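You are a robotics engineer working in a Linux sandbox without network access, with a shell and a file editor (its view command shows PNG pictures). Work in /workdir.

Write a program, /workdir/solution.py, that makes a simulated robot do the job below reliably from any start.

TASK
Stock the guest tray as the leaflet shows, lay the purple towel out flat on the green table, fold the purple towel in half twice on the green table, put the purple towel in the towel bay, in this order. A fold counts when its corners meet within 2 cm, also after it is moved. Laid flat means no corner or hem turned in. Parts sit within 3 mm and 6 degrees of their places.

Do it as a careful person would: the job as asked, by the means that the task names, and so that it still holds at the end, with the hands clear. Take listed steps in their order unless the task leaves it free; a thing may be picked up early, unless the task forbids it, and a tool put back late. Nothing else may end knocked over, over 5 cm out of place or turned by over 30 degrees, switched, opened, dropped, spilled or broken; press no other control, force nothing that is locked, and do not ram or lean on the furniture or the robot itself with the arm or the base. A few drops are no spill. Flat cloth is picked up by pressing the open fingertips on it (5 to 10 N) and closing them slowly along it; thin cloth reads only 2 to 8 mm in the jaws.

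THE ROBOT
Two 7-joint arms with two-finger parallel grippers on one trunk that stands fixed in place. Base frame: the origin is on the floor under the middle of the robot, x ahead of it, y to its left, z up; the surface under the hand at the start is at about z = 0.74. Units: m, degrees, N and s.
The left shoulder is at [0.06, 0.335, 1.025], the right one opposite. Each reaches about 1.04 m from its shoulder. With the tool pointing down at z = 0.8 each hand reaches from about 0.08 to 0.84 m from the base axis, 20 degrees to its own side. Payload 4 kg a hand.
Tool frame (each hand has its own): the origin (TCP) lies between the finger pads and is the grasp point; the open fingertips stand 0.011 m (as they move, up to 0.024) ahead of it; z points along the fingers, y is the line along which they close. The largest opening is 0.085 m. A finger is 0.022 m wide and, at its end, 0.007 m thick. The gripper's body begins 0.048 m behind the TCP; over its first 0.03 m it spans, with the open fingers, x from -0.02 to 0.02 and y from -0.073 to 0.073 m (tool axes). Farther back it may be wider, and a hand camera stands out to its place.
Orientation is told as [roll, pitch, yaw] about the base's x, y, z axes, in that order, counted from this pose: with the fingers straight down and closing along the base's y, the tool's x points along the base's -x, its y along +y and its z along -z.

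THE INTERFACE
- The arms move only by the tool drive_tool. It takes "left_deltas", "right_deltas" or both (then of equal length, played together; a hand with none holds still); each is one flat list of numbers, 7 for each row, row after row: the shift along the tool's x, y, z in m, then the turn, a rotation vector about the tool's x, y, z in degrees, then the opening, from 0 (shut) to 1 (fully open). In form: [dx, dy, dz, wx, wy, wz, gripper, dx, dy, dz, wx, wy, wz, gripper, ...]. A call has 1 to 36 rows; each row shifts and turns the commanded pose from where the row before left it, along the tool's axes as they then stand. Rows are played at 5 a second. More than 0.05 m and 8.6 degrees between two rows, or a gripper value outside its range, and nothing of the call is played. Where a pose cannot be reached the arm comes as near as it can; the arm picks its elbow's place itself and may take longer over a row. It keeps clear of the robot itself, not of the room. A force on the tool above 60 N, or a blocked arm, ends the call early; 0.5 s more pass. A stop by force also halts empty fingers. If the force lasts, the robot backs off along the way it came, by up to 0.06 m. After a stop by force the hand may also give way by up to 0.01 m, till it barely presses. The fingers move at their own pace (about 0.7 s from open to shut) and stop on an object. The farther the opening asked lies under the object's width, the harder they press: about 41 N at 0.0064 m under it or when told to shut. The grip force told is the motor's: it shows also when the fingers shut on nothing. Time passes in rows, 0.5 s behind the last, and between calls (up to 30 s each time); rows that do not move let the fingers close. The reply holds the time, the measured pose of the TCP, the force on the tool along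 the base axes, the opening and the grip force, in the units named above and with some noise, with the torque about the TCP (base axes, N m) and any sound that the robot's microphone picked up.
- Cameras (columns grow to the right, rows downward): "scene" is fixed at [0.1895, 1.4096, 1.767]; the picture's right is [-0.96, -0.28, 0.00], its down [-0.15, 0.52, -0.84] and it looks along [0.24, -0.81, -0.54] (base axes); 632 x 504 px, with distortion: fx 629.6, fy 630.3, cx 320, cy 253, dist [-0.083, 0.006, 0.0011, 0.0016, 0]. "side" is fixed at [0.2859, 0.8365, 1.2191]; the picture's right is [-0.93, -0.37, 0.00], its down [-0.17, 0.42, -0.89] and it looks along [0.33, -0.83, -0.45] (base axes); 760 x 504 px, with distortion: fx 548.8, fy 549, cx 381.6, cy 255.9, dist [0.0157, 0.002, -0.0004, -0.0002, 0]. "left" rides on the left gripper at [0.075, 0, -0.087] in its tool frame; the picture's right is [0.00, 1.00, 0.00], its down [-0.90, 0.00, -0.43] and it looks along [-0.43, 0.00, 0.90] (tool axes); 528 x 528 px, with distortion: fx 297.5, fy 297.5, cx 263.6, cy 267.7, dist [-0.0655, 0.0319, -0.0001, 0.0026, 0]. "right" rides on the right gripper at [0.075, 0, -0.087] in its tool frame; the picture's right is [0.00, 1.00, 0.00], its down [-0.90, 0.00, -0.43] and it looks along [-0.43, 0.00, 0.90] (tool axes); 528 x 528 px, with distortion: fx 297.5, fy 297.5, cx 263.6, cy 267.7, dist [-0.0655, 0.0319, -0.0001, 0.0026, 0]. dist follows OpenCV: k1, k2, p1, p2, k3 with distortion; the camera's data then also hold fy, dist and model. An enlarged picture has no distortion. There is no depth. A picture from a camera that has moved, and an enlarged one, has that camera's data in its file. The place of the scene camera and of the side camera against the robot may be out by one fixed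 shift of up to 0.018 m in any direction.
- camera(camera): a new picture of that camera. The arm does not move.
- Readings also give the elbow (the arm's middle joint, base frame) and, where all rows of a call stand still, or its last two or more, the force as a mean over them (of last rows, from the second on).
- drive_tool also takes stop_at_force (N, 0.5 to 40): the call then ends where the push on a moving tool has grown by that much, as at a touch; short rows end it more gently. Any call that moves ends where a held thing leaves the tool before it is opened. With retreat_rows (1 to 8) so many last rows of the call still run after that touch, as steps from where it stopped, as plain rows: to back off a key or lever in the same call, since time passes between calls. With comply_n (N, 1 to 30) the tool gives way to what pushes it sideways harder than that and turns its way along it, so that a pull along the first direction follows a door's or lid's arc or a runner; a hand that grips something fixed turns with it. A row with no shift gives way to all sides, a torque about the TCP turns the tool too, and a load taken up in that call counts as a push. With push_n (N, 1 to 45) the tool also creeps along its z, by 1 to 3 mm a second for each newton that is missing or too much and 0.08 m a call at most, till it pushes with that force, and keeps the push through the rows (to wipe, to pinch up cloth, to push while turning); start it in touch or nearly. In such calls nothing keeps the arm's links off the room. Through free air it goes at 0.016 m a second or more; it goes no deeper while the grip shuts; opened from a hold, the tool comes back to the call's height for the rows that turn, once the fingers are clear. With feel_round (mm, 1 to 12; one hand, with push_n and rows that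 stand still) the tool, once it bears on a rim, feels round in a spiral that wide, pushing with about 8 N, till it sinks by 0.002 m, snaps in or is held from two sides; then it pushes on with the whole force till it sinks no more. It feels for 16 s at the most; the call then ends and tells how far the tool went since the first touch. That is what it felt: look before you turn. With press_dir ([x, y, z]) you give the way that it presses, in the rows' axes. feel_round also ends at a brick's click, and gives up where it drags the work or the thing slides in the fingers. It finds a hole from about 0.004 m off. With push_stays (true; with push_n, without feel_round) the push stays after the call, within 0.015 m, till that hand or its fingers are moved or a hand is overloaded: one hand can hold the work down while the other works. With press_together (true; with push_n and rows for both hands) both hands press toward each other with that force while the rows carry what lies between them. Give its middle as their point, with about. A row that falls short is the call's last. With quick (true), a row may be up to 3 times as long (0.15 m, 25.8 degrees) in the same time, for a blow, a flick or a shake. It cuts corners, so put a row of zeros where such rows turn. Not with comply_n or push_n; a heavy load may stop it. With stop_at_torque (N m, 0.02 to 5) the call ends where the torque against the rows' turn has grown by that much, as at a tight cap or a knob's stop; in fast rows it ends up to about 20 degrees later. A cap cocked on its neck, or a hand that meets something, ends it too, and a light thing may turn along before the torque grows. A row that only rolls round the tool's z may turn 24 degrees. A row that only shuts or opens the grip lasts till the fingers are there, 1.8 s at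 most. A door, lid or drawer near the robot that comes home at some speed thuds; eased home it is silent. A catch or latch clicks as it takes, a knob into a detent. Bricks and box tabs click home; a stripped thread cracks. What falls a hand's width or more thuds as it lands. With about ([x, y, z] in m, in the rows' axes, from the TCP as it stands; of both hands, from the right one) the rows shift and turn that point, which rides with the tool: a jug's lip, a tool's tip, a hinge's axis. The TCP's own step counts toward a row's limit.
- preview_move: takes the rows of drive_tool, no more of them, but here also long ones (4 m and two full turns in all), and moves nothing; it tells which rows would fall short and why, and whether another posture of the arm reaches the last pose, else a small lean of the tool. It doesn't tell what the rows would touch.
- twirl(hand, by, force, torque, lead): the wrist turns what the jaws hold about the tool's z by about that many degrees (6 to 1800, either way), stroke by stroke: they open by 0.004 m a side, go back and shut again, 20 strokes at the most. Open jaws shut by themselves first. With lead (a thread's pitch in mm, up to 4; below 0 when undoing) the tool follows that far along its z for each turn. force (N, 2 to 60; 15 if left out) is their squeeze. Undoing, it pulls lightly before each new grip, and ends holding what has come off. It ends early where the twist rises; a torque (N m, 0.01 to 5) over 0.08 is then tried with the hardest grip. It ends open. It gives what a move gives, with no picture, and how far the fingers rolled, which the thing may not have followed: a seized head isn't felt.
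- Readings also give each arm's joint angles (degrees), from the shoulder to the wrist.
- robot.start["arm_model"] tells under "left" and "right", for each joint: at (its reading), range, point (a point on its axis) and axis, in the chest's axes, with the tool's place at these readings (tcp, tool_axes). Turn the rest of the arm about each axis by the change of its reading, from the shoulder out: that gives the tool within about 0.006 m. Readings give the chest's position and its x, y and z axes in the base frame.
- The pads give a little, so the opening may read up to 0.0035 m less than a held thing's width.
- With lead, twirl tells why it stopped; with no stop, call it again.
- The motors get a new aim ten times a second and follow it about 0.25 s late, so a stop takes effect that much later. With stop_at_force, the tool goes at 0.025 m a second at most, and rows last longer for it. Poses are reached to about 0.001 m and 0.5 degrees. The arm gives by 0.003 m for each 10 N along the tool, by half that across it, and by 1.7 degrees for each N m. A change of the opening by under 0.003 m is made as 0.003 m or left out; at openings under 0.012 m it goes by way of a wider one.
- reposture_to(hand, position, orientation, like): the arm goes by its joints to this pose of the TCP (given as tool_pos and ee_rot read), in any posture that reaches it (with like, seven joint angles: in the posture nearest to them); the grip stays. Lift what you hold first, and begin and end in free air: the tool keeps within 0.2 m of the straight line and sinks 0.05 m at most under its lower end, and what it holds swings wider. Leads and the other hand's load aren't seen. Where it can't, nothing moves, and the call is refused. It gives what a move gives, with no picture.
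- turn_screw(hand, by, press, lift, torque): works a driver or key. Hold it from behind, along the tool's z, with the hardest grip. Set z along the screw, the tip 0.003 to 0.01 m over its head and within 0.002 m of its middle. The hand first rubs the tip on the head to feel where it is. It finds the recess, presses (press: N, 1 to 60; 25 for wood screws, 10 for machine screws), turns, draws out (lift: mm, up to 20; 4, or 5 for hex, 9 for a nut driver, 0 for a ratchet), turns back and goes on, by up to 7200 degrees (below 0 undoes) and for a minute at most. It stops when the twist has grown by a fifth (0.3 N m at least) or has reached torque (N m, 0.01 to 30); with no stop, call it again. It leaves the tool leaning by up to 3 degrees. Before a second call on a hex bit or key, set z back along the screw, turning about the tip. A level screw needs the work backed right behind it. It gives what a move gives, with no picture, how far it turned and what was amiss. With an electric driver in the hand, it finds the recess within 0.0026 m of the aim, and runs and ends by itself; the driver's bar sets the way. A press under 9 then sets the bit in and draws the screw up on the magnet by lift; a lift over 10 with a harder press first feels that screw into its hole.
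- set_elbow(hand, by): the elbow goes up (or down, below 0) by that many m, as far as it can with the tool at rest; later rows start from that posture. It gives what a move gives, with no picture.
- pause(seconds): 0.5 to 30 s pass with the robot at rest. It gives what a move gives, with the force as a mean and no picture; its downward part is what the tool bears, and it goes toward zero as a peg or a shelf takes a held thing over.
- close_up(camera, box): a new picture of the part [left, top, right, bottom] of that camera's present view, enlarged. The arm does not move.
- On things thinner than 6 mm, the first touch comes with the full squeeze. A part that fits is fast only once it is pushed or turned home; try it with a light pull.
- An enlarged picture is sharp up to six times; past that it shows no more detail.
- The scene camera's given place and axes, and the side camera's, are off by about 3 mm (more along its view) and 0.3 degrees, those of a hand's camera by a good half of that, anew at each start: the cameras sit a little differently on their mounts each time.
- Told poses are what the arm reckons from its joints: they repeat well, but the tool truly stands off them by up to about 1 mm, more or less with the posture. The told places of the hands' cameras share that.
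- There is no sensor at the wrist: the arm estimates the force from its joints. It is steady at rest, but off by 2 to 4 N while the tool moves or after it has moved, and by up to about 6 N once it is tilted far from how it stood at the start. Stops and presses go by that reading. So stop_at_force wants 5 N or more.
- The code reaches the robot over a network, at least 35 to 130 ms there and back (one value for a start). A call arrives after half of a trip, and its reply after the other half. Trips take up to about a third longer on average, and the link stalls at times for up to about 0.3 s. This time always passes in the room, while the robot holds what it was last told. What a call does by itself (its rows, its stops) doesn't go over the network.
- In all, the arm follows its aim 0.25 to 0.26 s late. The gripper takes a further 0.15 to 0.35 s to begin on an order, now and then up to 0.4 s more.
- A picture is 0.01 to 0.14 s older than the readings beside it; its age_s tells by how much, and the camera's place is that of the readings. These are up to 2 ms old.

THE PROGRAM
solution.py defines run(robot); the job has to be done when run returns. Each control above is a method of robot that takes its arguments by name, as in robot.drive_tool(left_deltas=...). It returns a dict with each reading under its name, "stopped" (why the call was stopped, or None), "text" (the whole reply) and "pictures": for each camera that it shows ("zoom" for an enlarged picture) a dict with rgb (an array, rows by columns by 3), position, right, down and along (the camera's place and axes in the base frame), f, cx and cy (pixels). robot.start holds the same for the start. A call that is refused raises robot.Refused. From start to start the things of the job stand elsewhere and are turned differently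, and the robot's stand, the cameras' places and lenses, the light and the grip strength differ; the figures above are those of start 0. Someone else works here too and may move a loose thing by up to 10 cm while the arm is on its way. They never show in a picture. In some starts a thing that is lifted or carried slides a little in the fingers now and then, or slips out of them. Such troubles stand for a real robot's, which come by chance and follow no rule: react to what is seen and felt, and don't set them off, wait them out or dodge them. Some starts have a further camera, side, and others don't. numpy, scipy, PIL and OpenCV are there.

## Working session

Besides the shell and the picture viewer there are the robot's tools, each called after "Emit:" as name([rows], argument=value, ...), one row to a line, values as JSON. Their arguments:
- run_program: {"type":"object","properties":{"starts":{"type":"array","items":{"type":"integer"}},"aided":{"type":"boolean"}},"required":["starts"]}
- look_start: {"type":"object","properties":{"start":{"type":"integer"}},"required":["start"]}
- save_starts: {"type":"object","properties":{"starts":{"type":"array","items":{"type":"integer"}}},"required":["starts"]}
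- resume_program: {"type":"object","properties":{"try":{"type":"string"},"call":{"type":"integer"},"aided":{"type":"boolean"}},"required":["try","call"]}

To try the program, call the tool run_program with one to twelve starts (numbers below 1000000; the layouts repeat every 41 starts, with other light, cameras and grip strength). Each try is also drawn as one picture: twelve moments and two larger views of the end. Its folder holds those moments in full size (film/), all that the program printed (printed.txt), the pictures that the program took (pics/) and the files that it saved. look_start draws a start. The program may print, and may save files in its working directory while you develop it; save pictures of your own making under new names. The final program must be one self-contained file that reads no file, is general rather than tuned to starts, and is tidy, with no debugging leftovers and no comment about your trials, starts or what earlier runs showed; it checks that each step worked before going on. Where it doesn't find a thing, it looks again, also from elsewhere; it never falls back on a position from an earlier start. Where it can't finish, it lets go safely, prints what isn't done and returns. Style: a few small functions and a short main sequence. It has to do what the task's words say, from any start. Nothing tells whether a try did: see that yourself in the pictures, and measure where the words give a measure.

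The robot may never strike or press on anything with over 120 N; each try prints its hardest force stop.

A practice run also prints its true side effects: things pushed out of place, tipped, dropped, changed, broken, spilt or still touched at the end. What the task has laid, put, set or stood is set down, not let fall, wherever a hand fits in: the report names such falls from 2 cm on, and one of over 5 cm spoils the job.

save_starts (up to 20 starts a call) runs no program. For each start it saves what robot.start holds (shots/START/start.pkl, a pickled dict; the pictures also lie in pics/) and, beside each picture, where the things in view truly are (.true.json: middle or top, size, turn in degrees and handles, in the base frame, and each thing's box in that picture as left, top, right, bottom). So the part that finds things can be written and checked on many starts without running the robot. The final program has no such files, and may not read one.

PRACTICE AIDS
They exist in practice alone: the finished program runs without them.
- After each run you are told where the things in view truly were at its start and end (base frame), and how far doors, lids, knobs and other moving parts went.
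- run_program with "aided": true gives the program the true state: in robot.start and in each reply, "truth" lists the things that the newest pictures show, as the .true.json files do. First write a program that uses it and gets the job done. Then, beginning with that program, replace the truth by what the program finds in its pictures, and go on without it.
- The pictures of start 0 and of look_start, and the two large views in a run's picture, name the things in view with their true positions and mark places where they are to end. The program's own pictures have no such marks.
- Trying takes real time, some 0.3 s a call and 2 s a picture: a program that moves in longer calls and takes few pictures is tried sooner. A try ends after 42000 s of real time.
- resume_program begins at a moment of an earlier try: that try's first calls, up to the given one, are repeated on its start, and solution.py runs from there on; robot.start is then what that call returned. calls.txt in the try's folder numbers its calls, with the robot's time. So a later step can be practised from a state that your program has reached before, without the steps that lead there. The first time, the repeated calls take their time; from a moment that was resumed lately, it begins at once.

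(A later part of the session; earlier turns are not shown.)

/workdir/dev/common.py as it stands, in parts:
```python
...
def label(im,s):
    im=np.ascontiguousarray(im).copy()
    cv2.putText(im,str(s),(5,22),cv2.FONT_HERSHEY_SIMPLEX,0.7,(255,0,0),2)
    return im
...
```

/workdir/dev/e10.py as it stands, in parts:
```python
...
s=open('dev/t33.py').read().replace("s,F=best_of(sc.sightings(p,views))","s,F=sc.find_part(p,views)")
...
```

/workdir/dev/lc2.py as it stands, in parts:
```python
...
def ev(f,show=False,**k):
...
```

View /workdir/view/c.png

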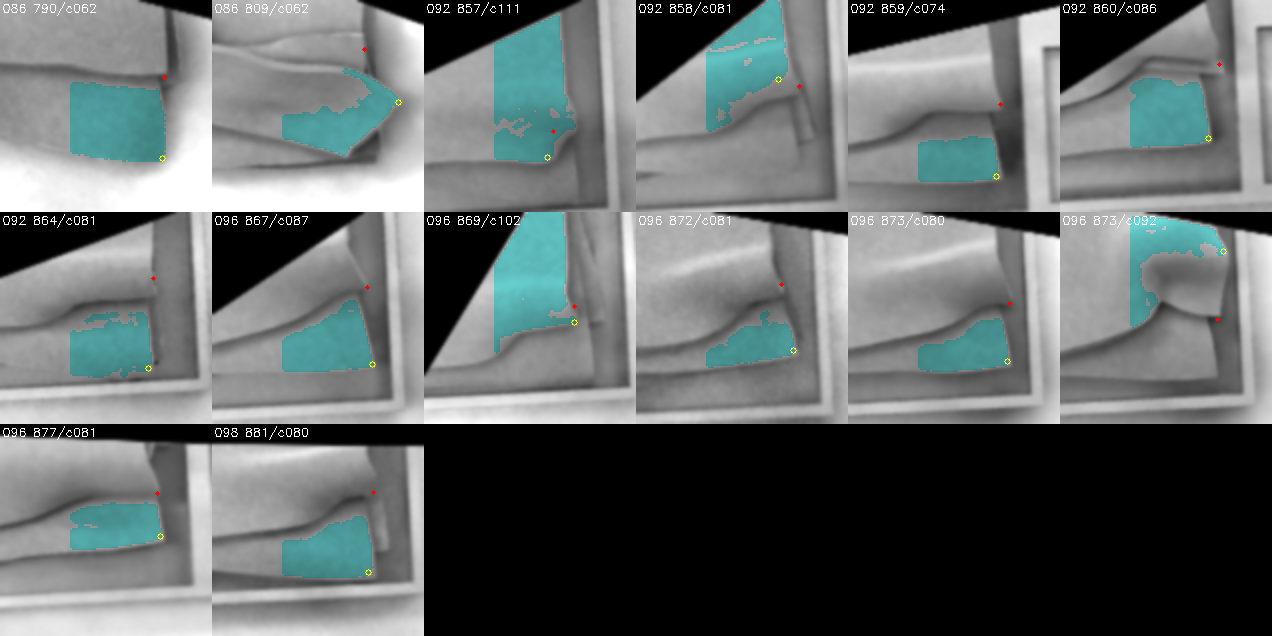

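```bash
cd /workdir && cat > dev/lc3.py <<'EOF'
from lc2 import *
def lw(mask,w):
    labels, count = ndimage.label(ndimage.binary_opening(mask))
    return labels == 1 + np.argmax(np.bincount(labels.ravel(), w.ravel(), minlength=2)[1:])
def inner(t,s,k=7,th=0.9,n0=20,o0=0,tau=10,clos=0):
    t=t.copy(); t[:o0]=0; t[:,:n0]=0
    i=s*ndimage.binary_erosion(t)
    bright=s>th*ndimage.maximum_filter(i,k)
    if clos: bright=s>th*ndimage.grey_closing(np.where(ndimage.binary_erosion(t),s,0),clos)
    return lw(t&bright,np.exp(-np.indices(t.shape)[0]/tau))
for o0 in (0,10,20):
  for tau in (10,20):
    for n0 in (0,20): ev(inner,o0=o0,tau=tau,n0=n0)
for c in (9,15,25):
  for th in (0.88,0.9,0.92): ev(inner,clos=c,th=th,n0=0,tau=15)
ev(inner,show=True,n0=0,tau=15)
EOF
cd dev; python3 lc3.py
```

```text
inner {'o0': 0, 'tau': 10, 'n0': 0} bad 9 of 145 over 3 mean [-2.3 -1.6] sd [1.5 1.3]
inner {'o0': 0, 'tau': 10, 'n0': 20} bad 9 of 145 over 2 mean [-2.3 -1.6] sd [1.5 1.3]
inner {'o0': 0, 'tau': 20, 'n0': 0} bad 8 of 145 over 3 mean [-2.4 -1.6] sd [1.5 1.4]
inner {'o0': 0, 'tau': 20, 'n0': 20} bad 9 of 145 over 2 mean [-2.3 -1.6] sd [1.5 1.3]
inner {'o0': 10, 'tau': 10, 'n0': 0} bad 9 of 145 over 3 mean [-2.3 -1.6] sd [1.5 1.3]
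inner {'o0': 10, 'tau': 10, 'n0': 20} bad 9 of 145 over 2 mean [-2.3 -1.6] sd [1.5 1.3]
inner {'o0': 10, 'tau': 20, 'n0': 0} bad 8 of 145 over 4 mean [-2.4 -1.6] sd [1.5 1.4]
inner {'o0': 10, 'tau': 20, 'n0': 20} bad 9 of 145 over 2 mean [-2.3 -1.6] sd [1.5 1.3]
inner {'o0': 20, 'tau': 10, 'n0': 0} bad 8 of 145 over 2 mean [-2.4 -1.6] sd [1.5 1.4]
inner {'o0': 20, 'tau': 10, 'n0': 20} bad 9 of 145 over 1 mean [-2.3 -1.6] sd [1.5 1.3]
inner {'o0': 20, 'tau': 20, 'n0': 0} bad 8 of 145 over 3 mean [-2.4 -1.6] sd [1.5 1.4]
inner {'o0': 20, 'tau': 20, 'n0': 20} bad 8 of 145 over 3 mean [-2.4 -1.6] sd [1.5 1.4]
inner {'clos': 9, 'th': 0.88, 'n0': 0, 'tau': 15} bad 68 of 145 over 56 mean [-0.6  0. ] sd [2.  1.8]
inner {'clos': 9, 'th': 0.9, 'n0': 0, 'tau': 15} bad 54 of 145 over 45 mean [-0.9  0.1] sd [1.9 1.8]
inner {'clos': 9, 'th': 0.92, 'n0': 0, 'tau': 15} bad 44 of 145 over 35 mean [-1.1  0.2] sd [2.  1.9]
inner {'clos': 15, 'th': 0.88, 'n0': 0, 'tau': 15} bad 52 of 145 over 42 mean [-0.9  0.2] sd [2.4 1.8]
inner {'clos': 15, 'th': 0.9, 'n0': 0, 'tau': 15} bad 45 of 145 over 35 mean [-1.1  0.2] sd [2.4 1.8]
inner {'clos': 15, 'th': 0.92, 'n0': 0, 'tau': 15} bad 37 of 145 over 28 mean [-1.2  0.2] sd [2.3 1.8]
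inner {'clos': 25, 'th': 0.88, 'n0': 0, 'tau': 15} bad 45 of 145 over 36 mean [-1.   0.1] sd [2.5 1.7]
inner {'clos': 25, 'th': 0.9, 'n0': 0, 'tau': 15} bad 40 of 145 over 32 mean [-1.1  0.2] sd [2.5 1.8]
inner {'clos': 25, 'th': 0.92, 'n0': 0, 'tau': 15} bad 33 of 145 over 23 mean [-1.1  0.1] sd [2.4 1.8]
inner {'n0': 0, 'tau': 15} bad 8 of 145 over 3 mean [-2.4 -1.6] sd [1.5 1.4]
```

View /workdir/view/c.png

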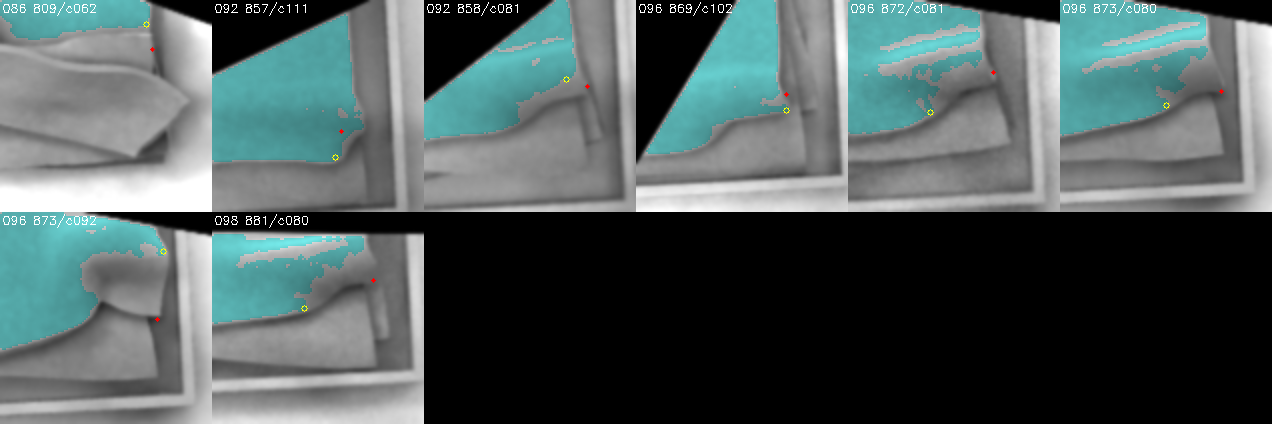

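```bash
cd /workdir/dev && cat > lc4.py <<'EOF'
from lc2 import *
def lw(mask,w):
    labels, count = ndimage.label(ndimage.binary_opening(mask))
    return labels == 1 + np.argmax(np.bincount(labels.ravel(), w.ravel(), minlength=2)[1:])
def grow(t,s,th=0.9,tau=15,it=20,tol=1.0,n0=0):
    t=t.copy(); t[:,:n0]=0
    bright=t&(s>th*ndimage.maximum_filter(s*ndimage.binary_erosion(t),7))
    top=lw(bright,np.exp(-np.indices(t.shape)[0]/tau))
    return ndimage.binary_dilation(top,[[0,0,0],[0,1,0],[0,1,0]],it,mask=ndimage.binary_erosion(t,iterations=2)&(np.gradient(s,axis=0)<tol*0.002))|top
def ws(t,s,th=0.9,tau=15,er=2):
    bright=t&(s>th*ndimage.maximum_filter(s*ndimage.binary_erosion(t),7))
    i=np.indices(t.shape)[0]; top=lw(bright,np.exp(-i/tau)); low=lw(bright,np.exp(i/tau))
    m=np.int32(np.where(top,1,np.where(low|~t,2,0)))
    return cv2.watershed(cv2.cvtColor(np.uint8(np.clip(s/s[t].mean()*150,0,255)),cv2.COLOR_GRAY2BGR),m)==1
for tol in (0,1,2):
  for it in (12,20,30): ev(grow,tol=tol,it=it)
ev(ws); ev(grow,show=True)
EOF
python3 lc4.py
```

```text
grow {'tol': 0, 'it': 12} bad 10 of 145 over 5 mean [ 0.4 -1.9] sd [1.6 1.6]
grow {'tol': 0, 'it': 20} bad 9 of 145 over 5 mean [ 0.4 -1.9] sd [1.5 1.7]
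grow {'tol': 0, 'it': 30} bad 9 of 145 over 5 mean [ 0.4 -1.9] sd [1.5 1.7]
grow {'tol': 1, 'it': 12} bad 11 of 145 over 5 mean [ 0.5 -1.9] sd [1.6 1.6]
grow {'tol': 1, 'it': 20} bad 10 of 145 over 5 mean [ 0.5 -1.9] sd [1.5 1.7]
grow {'tol': 1, 'it': 30} bad 10 of 145 over 5 mean [ 0.5 -1.9] sd [1.5 1.7]
grow {'tol': 2, 'it': 12} bad 11 of 145 over 5 mean [ 0.6 -1.9] sd [1.7 1.6]
grow {'tol': 2, 'it': 20} bad 10 of 145 over 5 mean [ 0.7 -1.9] sd [1.6 1.7]
grow {'tol': 2, 'it': 30} bad 10 of 145 over 5 mean [ 0.7 -1.9] sd [1.6 1.7]
ws {} bad 4 of 145 over 3 mean [-1.7 -1.2] sd [1.9 1.2]
grow {} bad 10 of 145 over 5 mean [ 0.5 -1.9] sd [1.5 1.7]
```

View /workdir/view/c.png

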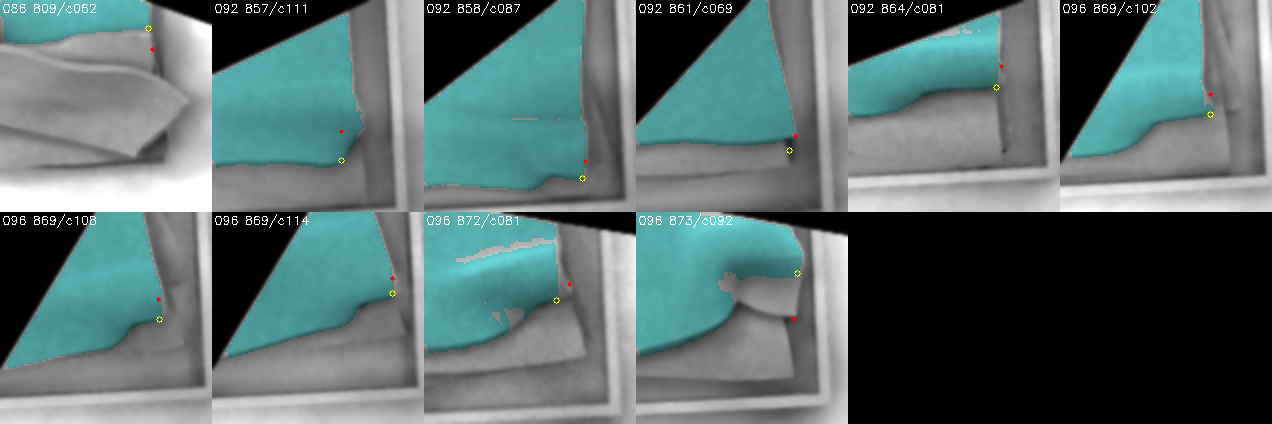

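```bash
cd /workdir && ls && wc -l src/*.py && cat src/h_towel.py
```

```text
build.sh
dev
final_044.py
final_056.py
final_072.py
pics
runs
shots
solution.py
src
src_034
src_035
src_036
src_037
src_040
src_041
src_042
src_044
src_050
src_052
src_056
src_062
src_067
src_071
src_072
src_081
src_084
src_086_tuck
start0
view
   108 src/a_geometry.py
   158 src/b_motion.py
   112 src/c_shapes.py
   350 src/d_vision.py
   231 src/e_scene.py
   259 src/f_planning.py
   353 src/g_parts.py
   493 src/h_towel.py
    74 src/y_dev.py
    29 src/y_trial.py
     6 src/y_var.py
    64 src/z_main.py
  2237 total

# ---------------------------------------------------------------- the towel

SIDE, LAYER = 0.317, 0.006
BITE = 0.05  # how far the jaws are open when they come down on an edge
OUTSIDE = 0.004  # how far outside an edge the outer finger comes down
FLAP = 0.045  # how far a pinched edge unrolls when it is let go
CORNER_HOLD = 0.013  # how far from a corner a hem is taken, so that the corner itself is in the jaws
SKEWS = (0.017, -0.002)  # how far the left and the right corner are led to the right in the first fold
EXTRA_LEANS = sorted((max(along, -2 * along) + 3 * abs(across), along, across)
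                     for along in range(-30, 41, 5) for across in range(-18, 19, 6))
# The last stations of the fingertips that lay the folded towel down: ahead, aside, height, and the hand's lean.
# Leaning back over the towel lifts the lowest corners, so that they fall with the others; the pull aside smooths it.
STRAIGHT = [(-0.03, 0, 0.045, 10), (0, 0, 0.025, 10)]
SMOOTHING = [(-0.055, 0.018, 0.045, 10), (-0.005, 0.018, 0.025, -25), (0, -0.005, 0.025, -25)]
ALL_LAYERS = 0.0113  # the least that the jaws read when they have a sure hold on four layers
PACKET_HOLDS = ((0.064, 0.024), (0.064, 0), (0.072, 0))  # the bite, and how far from the middle toward the hems
SWERVE = 3  # how far the folded towel turns to the right when it is drawn by a hold beside its middle
PACKET = Shape([prism(175, 100, 0, 0, 120)], [], None, 180)  # the folded towel, hanging from the jaws


@dataclass
class Outline:
    """The towel from above. Its corners run far left, near left, near right, far right."""
    corners: np.ndarray
    area: float
    rim: np.ndarray

    @property
    def middle(self):
        return self.corners.mean(0)

    @property
    def lengths(self):
        return np.linalg.norm(self.corners - np.roll(self.corners, -1, axis=0), axis=1)

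    def ends(self, side):
        return self.corners[side % 4], self.corners[(side + 1) % 4]

    def outward(self, side):
        first, last = self.ends(side)
        return np.cross(unit(last - first), Z)

    def edge(self, point, outward):
        """How far out the towel reaches on a finger's breadth, along the line through a point."""
        near = self.rim[abs((self.rim - point) @ np.cross(Z, outward)) < 0.011]
        return point + outward * ((near - point) @ outward).max()

    def shown_in(self, view, height):
        """Whether the towel still ends here, as far as the view tells."""
        inward = 0.012 * unit(self.middle - self.rim)
        inside, outside = self.rim + Z * height + inward, self.rim + Z * height - inward
        purple = view.coloured(TOWEL_COLOUR)
        seen = view.sees(inside) & view.sees(outside)
        agree = (sample(purple, view.project(inside)) - sample(purple, view.project(outside)))[seen]
        note('shown', len(agree), round(float(agree.mean()), 2))  #dev
        return agree.sum() >= 0.6 * len(agree)

    def measures(self, depth, width, tolerance):
        """Whether it is a full rectangle of this size."""
        diagonals = np.linalg.norm(self.corners[:2] - self.corners[2:], axis=1)
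        return (abs(self.lengths - (depth, width, depth, width)).max() < tolerance and np.ptp(diagonals) < 2 * tolerance
                and abs(self.area - depth * width) < tolerance * (depth + width))


LEFT, NEAR, RIGHT, FAR = range(4)


@dataclass
class Pinch:
    """One hand's hold on an edge of the towel: the outer finger comes down beside it, the inner one on it."""
    hand: Hand
    edge: np.ndarray
    outward: np.ndarray
    sense: int  # on which side the hand's camera is
    width: float
    layers: int = 1

    def tool(self, tips, outward=None, tilt=0):
        """The pose with the shut fingertips at this point."""
        outward = self.outward if outward is None else outward
        return backed(tool_pose(tips, heading(outward) + 90 * self.sense, np.cross(Z, outward) * tilt), tip_ahead(0))

    @property
    def flap(self):
        """How much of the towel comes into the jaws."""
        return self.width - OUTSIDE

    def closing(self, width):
        """The pose at this opening with the inner finger on its spot and the outer one low over the table."""
        tilt = np.radians(5 * self.layers)
        tilt = min(tilt, 0.003 * self.layers / max(width, 0.001))
        inner = self.edge - self.outward * self.flap + Z * (0.0035 * self.layers)
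        middle = inner + (self.outward * np.cos(tilt) - Z * np.sin(tilt)) * width / 2
        return backed(self.tool(middle, tilt=np.degrees(tilt)), tip_ahead(width) - tip_ahead(0))

    @property
    def start(self):
        return self.closing(self.width)


def sharpened(rough, neighbours, rim, reach):
    """Where the two edges meet that run from a rounded corner toward its neighbours, going by their first stretch."""
    corner = rough
    for _ in range(3):
        normals, offsets = [], []
        for neighbour in neighbours:
            along = unit(neighbour - corner)
            across = np.array([-along[1], along[0]])
            ahead, aside = (rim - corner) @ along, (rim - corner) @ across
            near = (0.004 < ahead) & (ahead < reach) & (abs(aside) < 0.007)
            if near.sum() < 8 or np.ptp(ahead[near]) < 0.005:
                return rough
            slope, offset = np.polyfit(ahead[near], aside[near], 1)
            normals.append(across - slope * along)
            offsets.append(normals[-1] @ corner + offset)
        corner = np.linalg.lstsq(normals, offsets, rcond=None)[0]
    return corner if distance(corner, rough) < 0.008 else rough


def trace(scene, views, height):
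    """The outline, in these views, of the towel with its edges at this height."""
    steps = np.arange(-0.3, 0.3, 0.001)
    points = GRID[scene.towel].mean(0) + steps[:, None, None] * X + steps[:, None] * Y + height * Z
    patch = largest(overhead(views, [view.coloured(TOWEL_COLOUR) for view in views], points) > 0.6)
    if patch.sum() < 5000:
        raise Trouble('the towel is not to be seen')
    patch = ndimage.binary_fill_holes(patch)
    rim = points[ndimage.binary_dilation(patch) & ~patch][:, :2]
    hull = cv2.approxPolyDP(cv2.convexHull(np.float32(rim)), 0.001, True)[:, 0]
    rough = np.array(max(itertools.combinations(hull, 4), key=lambda four: cv2.contourArea(np.array(four))), float)
    rough = np.roll(rough, -rough.sum(1).argmax(), axis=0)
    corners = [sharpened(rough[i], rough[[i - 1, i - 3]], rim, 0.011 + height) for i in range(4)]
    return Outline(np.insert(corners, 2, TABLE, axis=1), patch.sum() * 1e-6, np.insert(rim, 2, TABLE, axis=1))


def look_at_towel(scene, layers):
    """Look down on the towel with both cameras."""
    for _ in range(2):
        if not scene.towel.any():
            raise Trouble('the towel is not to be seen')
        middle = GRID[scene.towel].mean(0)
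        for hand in scene.arms.hands:
            over = tool_pose(flat(middle) + (0, 0.145 * hand.side, 1.06), 90 * hand.side)
            travel(scene, hand, within_reach(hand, over), JAWS)
        scene.arms.play()
        views = [scene.look(hand) for hand in scene.arms.hands]
        scene.map_table(views)
        if scene.towel.any() and distance(GRID[scene.towel].mean(0), middle) < 0.06:
            break
    outline = trace(scene, views, LAYER * layers)
    tnote('look', outline, views)  #dev
    return outline


def together(goals, stride=0.02):
    """Queue straight moves that the hands begin and end together."""
    rows = max(len(hand.path(hand.aim, hand.yaw, goal, stride)[0]) for hand, goal in goals.items())
    for hand, goal in goals.items():
        hand.go(goal, rows=rows)


def hover(scene, pinches):
    for pinch in pinches:
        travel(scene, pinch.hand, backed(pinch.start, 0.06), pinch.width)
    scene.arms.play()
    for pinch in pinches:
        pinch.hand.arrive()


def draw_in(scene, pinches, rest=0):
    """Bring the open fingertips down, and queue the rows that draw the outer finger in while the inner one holds still."""
    together({pinch.hand: moved(pinch.start, 0.002 * Z) for pinch in pinches})
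    scene.arms.play()
    for pinch in pinches:
        widths = np.clip(pinch.width * np.arange(13, -4, -1) / 11, rest, pinch.width)
        offset = pinch.hand.aim @ inverse(pinch.start)
        for leading, width in zip(widths[1:], widths):
            pinch.hand.step(offset @ pinch.closing((leading + width) / 2), width)


def take(scene, pinches, outline=None):
    """Pinch up the towel, if it still has this outline."""
    hover(scene, pinches)
    if outline and not outline.shown_in(scene.look(pinches[-1].hand), LAYER * pinches[-1].layers):
        raise Trouble('the towel is no longer where it was')
    draw_in(scene, pinches)
    scene.arms.play(push_n=7)
    tnote('pinched', [(p.hand.name, p.hand.reading('width'), 'G%.1f' % p.hand.reading('grip_force'), p.hand.reading('force'), np.round(p.hand.aim[:3, 3], 4), round((p.edge - place(p.hand.aim, 0.024 * Z)) @ p.outward, 4), p.hand.reading('joint angles')) for p in pinches])  #dev
    for pinch in pinches:
        if not min(0.0026 * pinch.layers, 0.008) < pinch.hand.reading('width') < 0.012 + 0.003 * pinch.layers:
            raise Trouble('the fingers missed the towel')


def let_go(scene, hands, *strokes):
    """Open the jaws in strokes, each a shift of the hands and an opening, and rise."""
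    for hand in hands:
        for shift, width in strokes:
            start, opening = hand.aim, max(hand.opening, hand.reading('width'))
            for part in (1 / 4, 2 / 4, 3 / 4, 1, 1):
                hand.step(within_reach(hand, moved(start, shift * part)), opening + (width - opening) * part)
        for rise, stride in ((0.03, 0.01), (0.05, 0.025)):
            hand.go(within_reach(hand, moved(hand.aim, rise * Z)), stride=stride)
    scene.arms.play()
    tnote('let go')  #dev


def unroll(scene, hands, onward):
    """Let go of an edge that has been turned over: it is curled up in the jaws, and has to unroll onward."""
    let_go(scene, hands, (-0.018 * onward, 0.043), (0.045 * onward + 0.004 * Z, 0.06))


def hem_pinches(scene, outline, side, insets, width):
    """Both hands' holds on the near or far hem, so far from its left and right end."""
    ends = sorted(outline.ends(side), key=lambda corner: -corner[1])
    along, outward = unit(ends[0] - ends[1]), outline.outward(side)
    facing = int(np.sign(outward[0]))
    return [Pinch(hand, outline.edge(end - along * inset * hand.side, outward), outward, hand.side * facing, width)
            for hand, end, inset in zip(scene.arms.hands, ends, insets)]


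def flat_spot(scene):
    """The pose of the square of table where the spread towel has most room and both hands reach it."""
    free = scene.table
    for thing in (scene.tray, scene.board, scene.leaflet):
        free = free & ~thing.covers(GRID)
    room = np.minimum(ndimage.distance_transform_edt(free) * CELL, 0.035)
    room += 0.1 * np.minimum(ndimage.distance_transform_edt(~scene.tray.covers(GRID)) * CELL, 0.1)
    middles, best = GRID[::2, ::2].reshape(-1, 3), (-np.inf, None)
    square = np.array([turn(Z, yaw) @ (0.5, at, 0) for yaw in range(0, 360, 90) for at in np.arange(-0.5, 0.5, 0.1)]) * SIDE
    for yaw in range(-20, 21, 5):
        worth = on_grid(room, middles[:, None] + square @ turn(Z, yaw).T).min(1) - 1e-4 * abs(yaw) - 0.02 * middles[:, 0]
        for hand in scene.arms.hands:
            far, near = (np.linalg.norm(flat(middles + turn(Z, yaw) @ (ahead, 0.13 * hand.side, 0) - hand.shoulder), axis=1)
                         for ahead in (0.14, -0.12))
            worth -= np.maximum(far - 0.7, 0) + np.maximum(0.29 - near, 0)
        best = max(best, (worth.max(), pose(middles[worth.argmax()], turn(Z, yaw))), key=by_score)
    note('flat spot', round(best[0], 4), show(best[1]))  #dev
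    return best[1]


def draw_out(scene, outline, side, lift):
    """Take the near or far hem with both hands and draw the towel out over the table, if need be after lifting it clear."""
    spot, insets = flat_spot(scene), (0.018, 0.018) if lift else (0.06, 0.014)
    pinches = hem_pinches(scene, outline, side, insets, BITE if lift else 0.047)
    take(scene, pinches)
    span = min(distance(pinches[0].edge, pinches[1].edge) + 0.01, SIDE - sum(insets) - 0.004)
    outward, hanging = spot[:3, 0] * (1 if side == FAR else -1), SIDE - BITE

    def carry(onward, height, stride):
        middle = spot[:3, 3] + outward * (onward - SIDE / 2) + spot[:3, 1] * (insets[1] - insets[0]) / 2 + Z * height
        lean = -90 * max(height - 0.03, 0) * np.sign(outward[0])
        tools = [pinch.tool(middle + spot[:3, 1] * pinch.hand.side * span / 2, outward, lean) for pinch in pinches]
        together({pinch.hand: within_reach(pinch.hand, tool) for pinch, tool in zip(pinches, tools)}, stride)

    together({pinch.hand: moved(pinch.hand.aim, 0.02 * Z) for pinch in pinches}, 0.01)
    if lift:
        carry(SIDE / 2 + (outline.middle - spot[:3, 3]) @ outward, hanging + 0.03, 0.025)
        carry(-0.015, hanging + 0.03, 0.025)
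        carry(-0.015, hanging + 0.01, 0.025)
        carry(hanging - 0.025, 0.03, 0.02)
    carry(hanging, 0.03, 0.012)
    carry(hanging, 0.015, 0.012)
    scene.arms.play()
    tnote('laid')  #dev
    let_go(scene, scene.arms.hands, (0 * Z, 0.05))


def lay_flat(scene):
    """Draw the towel out till it lies flat, and tell its outline. A pleat left at one hem falls out when the other is taken."""
    for attempt, side in enumerate((NEAR, NEAR, FAR, NEAR, FAR, None)):
        outline = look_at_towel(scene, 1)
        if outline.measures(SIDE, SIDE, 0.018):
            return outline
        if side:
            draw_out(scene, outline, side, lift=attempt > 0)
    raise Trouble('the towel does not lie flat')


def turn_over(scene, pinches, targets, height):
    """Carry the pinched edge in an arc, till the fingertips stand over the targets at this height."""
    starts = [place(pinch.hand.aim, tip_ahead(0) * Z) for pinch in pinches]
    for angle in np.linspace(0, np.pi, 17)[1:]:
        part, rise = (1 - np.cos(angle)) / 2, Z * (0.105 * np.sin(angle) + height)
        together({pinch.hand: pinch.tool(start + ((target - start) * part + rise) * angle / np.pi)
                  for pinch, start, target in zip(pinches, starts, targets)}, 0.04)
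    scene.arms.play()
    tnote('turned')  #dev


def fold_toward(scene):
    """The first fold, once the towel lies flat: both hands lay the far hem on the near one.

    The upper layer goes a little to the right, since it gains on the lower one in the second fold.
    """
    outline = lay_flat(scene)
    scene.hem = outline.ends(NEAR)
    pinches = hem_pinches(scene, outline, FAR, (CORNER_HOLD, CORNER_HOLD), BITE)
    take(scene, pinches, outline)
    onward = outline.outward(NEAR)
    right = np.cross(Z, onward)
    targets = [corner - onward * FLAP + right * (CORNER_HOLD * hand.side + skew)
               for hand, corner, skew in zip(scene.arms.hands, outline.ends(NEAR), SKEWS)]
    targets = [t + right * (a - b) for t, a, b in zip(targets, VAR.get('skews', SKEWS), SKEWS)]  #dev
    turn_over(scene, pinches, targets, 0.022)
    unroll(scene, scene.arms.hands, onward)


def ease(obstacles, pinch, tools):
    """How well a hand gets to these poses: clear of everything, and well within its reach."""
    points = hand_points(round(1000 * pinch.width))
    gap = min(min(obstacles.gaps(place(tool, points))[1:], default=1) for tool in tools)
    _, spans, _, _, windings = zip(*map(pinch.hand.posture, tools))
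    strain = 0.1 * max(max(spans) - 0.66, 0) + 1e-4 * max(np.abs(windings).max() - 120, 0)
    return min(gap, 0.02) - strain - sum(not pinch.hand.reaches(tool) for tool in tools)


def near_corners(outline, hem):
    """Where the near corners of the folded strip lie, going by its outline and by where the lower hem lay before."""
    if max(np.linalg.norm(outline.rim - corner, axis=1).min() for corner in hem) > 0.018:
        hem = outline.ends(NEAR)
    leftward = unit(hem[0] - hem[1])
    onward = np.cross(Z, leftward)
    for corner, outward in zip(hem, (leftward, -leftward)):
        overhang = (outline.edge(corner - 0.025 * outward, onward) - corner) @ onward
        yield outline.edge(corner - 0.022 * onward, outward) + onward * (0.022 + min(overhang, overhang / 2))


def fold_across(scene):
    """The second fold: one hand lays the left end on the right one, so that the near corners meet."""
    outline = look_at_towel(scene, 2)
    if not outline.measures(SIDE / 2, SIDE, 0.04):
        raise Trouble('the towel is not folded in half')
    left, right = near_corners(outline, scene.hem)
    outward = unit(left - right)
    onward = np.cross(Z, outward)
    edge = outline.edge(left - onward * 0.067, outward)
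    target = edge - outward * ((2 * edge - left - right) @ outward - FLAP + 0.006) - onward * 0.004
    options = [Pinch(hand, edge, outward, sense, BITE, 2) for hand in scene.arms.hands for sense in (1, -1)]
    obstacles = Obstacles(scene)
    pinch = max(options, key=lambda option: ease(obstacles, option, [option.start, option.tool(target + 0.03 * Z)]))
    note('AIM', mm([left, right, edge, target]), pinch.hand.name, pinch.sense)  #dev
    park(scene, pinch.hand.other)
    take(scene, [pinch], outline)
    turn_over(scene, [pinch], [target], 0.034)
    unroll(scene, [pinch.hand], -outward)


def layer_corners(scene, hand, corner, axes):
    """Look straight down on the folded towel's corners. Tells where the top one is, and the lower one that stands out most."""
    tool = tool_pose(corner + 0.15 * Z, heading(corner - hand.shoulder) + 90 * hand.side)
    travel(scene, hand, within_reach(hand, moved(tool, flat(corner - place(tool, CAMERA_MOUNT)))), JAWS).arrive()
    view, steps = scene.look(hand), np.arange(-0.06, 0.025, 0.001)
    points = corner + steps[:, None, None] * axes[0] + steps[:, None] * axes[1]
    towel = largest(sample(view.coloured(TOWEL_COLOUR), view.project(points)) > 0.5)
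    shade = ndimage.gaussian_filter(sample(view.rgb, view.project(points))[..., 1], 0.7)
    top = largest(towel & (shade > 0.9 * ndimage.maximum_filter(shade * ndimage.binary_erosion(towel), 7)))
    upper, *lower = (points[mask][(points[mask] @ weights @ [1, 1]).argmax()]
                     for mask, weights in ((top, axes.T), (towel, axes.T * (2, 1)), (towel, axes.T * (1, 2))))
    cnote(view, corner, axes, upper, lower)  #dev
    return upper, max(lower, key=lambda point: distance(point, upper))


def tug(scene, pinch, pull):
    """Nip the top layer lightly, draw it along, and let it go in the air, where its edge can spring flat."""
    hover(scene, [pinch])
    draw_in(scene, [pinch], VAR['rest'])
    del pinch.hand.rows[-VAR['cut']:]  #dev
    pinch.hand.shift(0.012 * Z, stride=0.006).shift(pull + 0.004 * Z, stride=0.008)
    for part in (0.33, 0.67, 1, 1):
        pinch.hand.shift((0.008 * pinch.outward - 0.0015 * Z) * (pinch.hand.opening < 0.055), VAR['rest'] + (0.056 - VAR['rest']) * part)
    pinch.hand.shift(0.06 * Z, stride=0.015).play()


def even_corners(scene, outline, open_end):
    """Tug at the top layer of the stowed towel for as long as its corner falls far short of a lower one."""
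    hand, axes, height = scene.arms.right, np.array([open_end, np.cross(open_end, Z)]), 0.02
    corner = flat(max(outline.corners, key=lambda corner: corner @ axes.sum(0))) + Z * (scene.bay[2, 3] + 0.014)
    upper, lower = layer_corners(scene, hand, corner, axes)
    for _ in range(3):
        if distance(upper, lower) < VAR.get('limit', 0.018):
            return
        outward, along = sorted(axes, key=lambda axis: (upper - lower) @ axis)
        edge, obstacles = flat(upper - 0.02 * along) + Z * (scene.bay[2, 3] + height), Obstacles(scene)
        pull = (lower - upper) * (1 - 0.003 / distance(upper, lower))
        options = [Pinch(hand, edge, outward, sense, 0.046, 0) for sense in (1, -1)]
        pinch = max(options, key=lambda option: ease(obstacles, option, [option.start, moved(option.start, pull)]))
        note('TUG', height, mm(pull @ axes.T), round(ease(obstacles, pinch, [pinch.start, moved(pinch.start, pull)]), 4), mm(obstacles.gaps(place(pinch.start, hand_points(46)))), mm(place(inverse(scene.bay), upper)))  #dev
        if not hand.reaches(pinch.start):
            break
        tug(scene, pinch, pull)
        upper, lower = layer_corners(scene, hand, corner, axes)


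def laying(pinch, outline, tips, outward, ending):
    """The poses that lay the hanging towel down till the fingertips are over a point, and what their leans cost."""
    hanging = (pinch.edge - outline.edge(pinch.edge, -pinch.outward)) @ pinch.outward - pinch.flap
    ahead, aside, *_ = ending[0]
    stations = [(ahead + 0.03 - hanging, aside, hanging + clearance, 10) for clearance in (0.05, 0.02)] + ending
    sideways, yaw, way, cost = np.cross(Z, outward), heading(outward) + 90 * pinch.sense, [], 0
    for ahead, aside, height, lean in stations:
        at = tips + outward * ahead + sideways * aside + Z * height
        for awkwardness, along, across in EXTRA_LEANS:
            tool = backed(tool_pose(at, yaw, (lean + along) * sideways + across * outward), tip_ahead(0))
            if pinch.hand.reaches(tool):
                break
        way.append(tool)
        cost += (5 if lean < 0 else 1) * awkwardness
    return way, cost


def plan_stowing(scene, outline, bite, aside):
    """The best hold on the folded towel's open end, the way it then points in the bay, and the poses that lay it there."""
    hand, obstacles = scene.arms.right, Obstacles(scene)
    outward = unit(np.mean(outline.ends(RIGHT), axis=0) - np.mean(outline.ends(LEFT), axis=0))
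    edge = outline.edge(outline.middle + aside * outline.outward(NEAR), outward)
    options = []
    for sense, quarter in itertools.product((1, -1), range(4)):
        pinch = Pinch(hand, edge, outward, sense, bite, 4)
        tips = (edge - outward * (pinch.flap - 0.002) - outline.middle) @ turn(Z, heading(outward))
        laid = scene.bay @ pose(rotation=turn(Z, 90 * quarter + SWERVE))
        way, leaning = laying(pinch, outline, place(laid, tips), laid[:3, 0], SMOOTHING)
        turning = abs(hand.unwound(way[0]) - hand.unwound(pinch.start))
        options.append((ease(obstacles, pinch, [pinch.start, *way]) - 2e-5 * turning - 5e-5 * leaning, pinch, laid[:3, 0], way))
    note('stow options', [round(float(o[0]), 4) for o in options], [np.int32(yaw_and_lean(t)[1] @ pose(rotation=turn(Z, heading(max(options, key=by_score)[2])))[:3, :2]).tolist() for t in max(options, key=by_score)[3]])  #dev
    return max(options, key=by_score)[1:]


def seen_in_bay(scene):
    """Look down on the bay and find the tray again. Tells the towel's outline, if it lies within the bay's walls."""
    hand, middle = scene.arms.right, scene.bay[:3, 3]
    travel(scene, hand, within_reach(hand, tool_pose(middle + 0.28 * Z, heading(middle - hand.shoulder))), JAWS).arrive()
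    view = scene.look(hand)
    sight_tray(scene, view, BAY)
    if sample(view.coloured(TOWEL_COLOUR), view.project(place(scene.bay, loop(150, 150, 40, 15)))).mean() < 0.3:
        return None
    scene.map_table([view])
    outline = trace(scene, [view], 0.03)
    tnote('stowed', outline, [view])  #dev
    note('in bay', mm(place(inverse(scene.bay), outline.rim).min(0)), mm(place(inverse(scene.bay), outline.rim).max(0)))  #dev
    if abs(place(inverse(scene.bay), outline.rim)).max() > 0.11:
        raise Trouble('the towel lies over the wall of the bay')
    return outline


def let_packet_go(scene, pinch, outward):
    """Open the jaws with the inner finger at rest, so that the layers unroll without being drawn along."""
    let_go(scene, [pinch.hand], (outward * (pinch.width - pinch.hand.reading('width')) / 2 + 0.005 * Z, pinch.flap))


def lift_packet(scene, hand):
    """Pick the folded towel up, by another hold if the lowest layer is barely held. Tells how to lay it down."""
    for hold in PACKET_HOLDS:
        hold = VAR.get('hold', hold)  #dev
        outline = look_at_towel(scene, 4)
        if not outline.measures(SIDE / 2, SIDE / 2, 0.035):
            raise Trouble('the towel is not folded in half twice')
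        pinch, onward, way = plan_stowing(scene, outline, *hold)
        *rising, lowest = laying(pinch, outline, pinch.edge - pinch.outward * pinch.flap, pinch.outward, STRAIGHT)[0]
        park(scene, hand.other)
        take(scene, [pinch], outline)
        hand.go(lowest, stride=0.018)
        if hand.reading('width') > ALL_LAYERS or hold == PACKET_HOLDS[-1]:
            break
        let_packet_go(scene, pinch, pinch.outward)
    for tool in rising[::-1]:
        hand.go(tool, stride=0.018)
    hand.play()
    tnote('lifted')  #dev
    hand.load, hand.held, scene.towel = Thing('towel', PACKET), np.eye(4), np.zeros_like(scene.towel)
    return pinch, onward, way


def stow(scene):
    """Take the folded towel by its open end, which keeps the layers together, and lay it into the bay spine first."""
    hand = scene.arms.right
    if VAR.get('plan'): trial(scene)  #dev
    park(scene, hand.other)
    if seen_in_bay(scene):
        return
    pinch, onward, way = lift_packet(scene, hand)
    travel(scene, hand, way[0]).play()
    tnote('over')  #dev
    for tool in way[1:]:
        hand.go(tool, stride=0.015)
    hand.play()
    tnote('in', (hand.reading('width'), hand.reading('grip_force'), hand.reading('force')))  #dev
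    hand.load = None
    let_packet_go(scene, pinch, onward)
    note('bay', show(scene.bay), 'outward', np.round(onward, 2))  #dev
    if not (outline := seen_in_bay(scene)):
        raise Trouble('the towel has not reached the bay')
    even_corners(scene, outline, onward)
```

```bash
cd /workdir && cat dev/lc4.py && cat src/y_var.py && cat dev/mkvar.py && cat src/z_main.py
```

```text
from lc2 import *
def lw(mask,w):
    labels, count = ndimage.label(ndimage.binary_opening(mask))
    return labels == 1 + np.argmax(np.bincount(labels.ravel(), w.ravel(), minlength=2)[1:])
def grow(t,s,th=0.9,tau=15,it=20,tol=1.0,n0=0):
    t=t.copy(); t[:,:n0]=0
    bright=t&(s>th*ndimage.maximum_filter(s*ndimage.binary_erosion(t),7))
    top=lw(bright,np.exp(-np.indices(t.shape)[0]/tau))
    return ndimage.binary_dilation(top,[[0,0,0],[0,1,0],[0,1,0]],it,mask=ndimage.binary_erosion(t,iterations=2)&(np.gradient(s,axis=0)<tol*0.002))|top
def ws(t,s,th=0.9,tau=15,er=2):
    bright=t&(s>th*ndimage.maximum_filter(s*ndimage.binary_erosion(t),7))
    i=np.indices(t.shape)[0]; top=lw(bright,np.exp(-i/tau)); low=lw(bright,np.exp(i/tau))
    m=np.int32(np.where(top,1,np.where(low|~t,2,0)))
    return cv2.watershed(cv2.cvtColor(np.uint8(np.clip(s/s[t].mean()*150,0,255)),cv2.COLOR_GRAY2BGR),m)==1
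for tol in (0,1,2):
  for it in (12,20,30): ev(grow,tol=tol,it=it)
ev(ws); ev(grow,show=True)
DEV.update({'only': ('towel',), 'film': (), 'slips': 0, 'flip': False, 'faults': 0, 'goon': False, 'attempts': 2})  #dev
VAR = {'skews': (0.009, -0.002), 'limit': 0.016, 'rest': 0.009, 'cut': 3}  #dev
def choose(scene):  #dev
    per, keys = {}, {}  #dev
    here = [*scene.arms.latest['left_tool_pos'], *scene.arms.latest['right_tool_pos']]  #dev
    if per: s = min(keys, key=lambda s: distance(keys[s], here)); VAR.update(per[s]); note('VAR', per[s])  #dev
# mkvar.py 'DEV args' 'base dict' start:'dict args' ...  -> src/y_var.py, then builds
import sys,pickle,os
def mk(dev,base,per):
    keys={s:[round(float(v),4) for v in (lambda d:[*d['left_tool_pos'],*d['right_tool_pos']])(pickle.load(open(f'/workdir/shots/{s}/start.pkl','rb')))] for s in per}
    open('/workdir/src/y_var.py','w').write(f'''DEV.update({dev!r})  #dev
VAR = {base!r}  #dev
def choose(scene):  #dev
    per, keys = {per!r}, {keys!r}  #dev
    here = [*scene.arms.latest['left_tool_pos'], *scene.arms.latest['right_tool_pos']]  #dev
    if per: s = min(keys, key=lambda s: distance(keys[s], here)); VAR.update(per[s]); note('VAR', per[s])  #dev
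''')
    os.system('/workdir/build.sh')
TOWEL=dict(only=('towel',), film=(), slips=0, flip=False, faults=0, goon=False, attempts=2)
BASE=dict(inset=0.06,more=0.007,back=0.001,height=0.02,tilt=0,offset=0.01,bite=0.078,shut=0,open=0.06,lead=0.002,skews=(0.018,-0.003))


# ---------------------------------------------------------------- the job

def free_hand(scene, hand):
    """Set down whatever the hand holds, and draw the open jaws back."""
    with suppress(Trouble):
        hand.resume()
        hand.arrive()
    for _ in range(2):
        if hand.holds() and isinstance(hand.load, Part):
            with suppress(Trouble):
                put_aside(scene, hand)
                hand.play()
    if hand.holds():
        hand.shift(Z * (TABLE - hand.aim[2, 3]), stride=0.004).play(stop_at_force=6)
    if hand.load:
        hand.load.frame, hand.load.lost, hand.load.fell_at = None, True, hand.aim[:3, 3]
        hand.load = None
    if hand.aim[2, 3] < 1:
        hand.grip(max(hand.reading('width') + PUT_ROOM, 0.025))
        hand.go(within_reach(hand, backed(hand.aim, 0.05)), stride=0.02).play()


def free_hands(scene):
    """Empty both hands and park them. Each gets a second turn, since one may be in the other's way."""
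    for action, hand in itertools.product((free_hand, park, park), scene.arms.hands):
        with suppress(Trouble):
            action(scene, hand)


def persist(scene, attempts, step, *arguments):
    """Do a step; after trouble, free the hands, look at everything afresh and try again."""
    for attempt in range(attempts):
        try:
            if attempt:
                free_hands(scene)
                scene.survey(scene.tour())
                dump(scene)  #dev
            return step(scene, *arguments)
        except (Trouble, ValueError) as trouble:
            note('Trouble:', repr(trouble) if isinstance(trouble, Trouble) else traceback.format_exc())  #dev
            print(f'Trouble: {trouble}')
    raise Trouble('too many attempts')


def run(robot):
    scene = Scene(Arms(robot))
    watch(scene)  #dev
    steps = [(f'seat the {part.name}', 12, stock, part) for part in scene.parts]
    steps += [('lay the towel flat and fold it', 4, fold_toward), ('fold the towel again', 4, fold_across),
              ('put the towel in the bay', 4, stow)]
    if DEV['only']: steps = [step for step in steps if any(word in step[0] for word in DEV['only'])]  #dev
    steps = [(step[0], min(step[1], DEV['attempts']), *step[2:]) for step in steps]  #dev
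    try:
        scene.settle_in()
        dump(scene)  #dev
        while steps:
            persist(scene, *steps[0][1:])
            steps.pop(0)
    except (Trouble, ValueError) as trouble:
        print(f'Stopped ({trouble}). Not done: ' + '; '.join(step[0] for step in steps))
    free_hands(scene)
    note('end')  #dev
```

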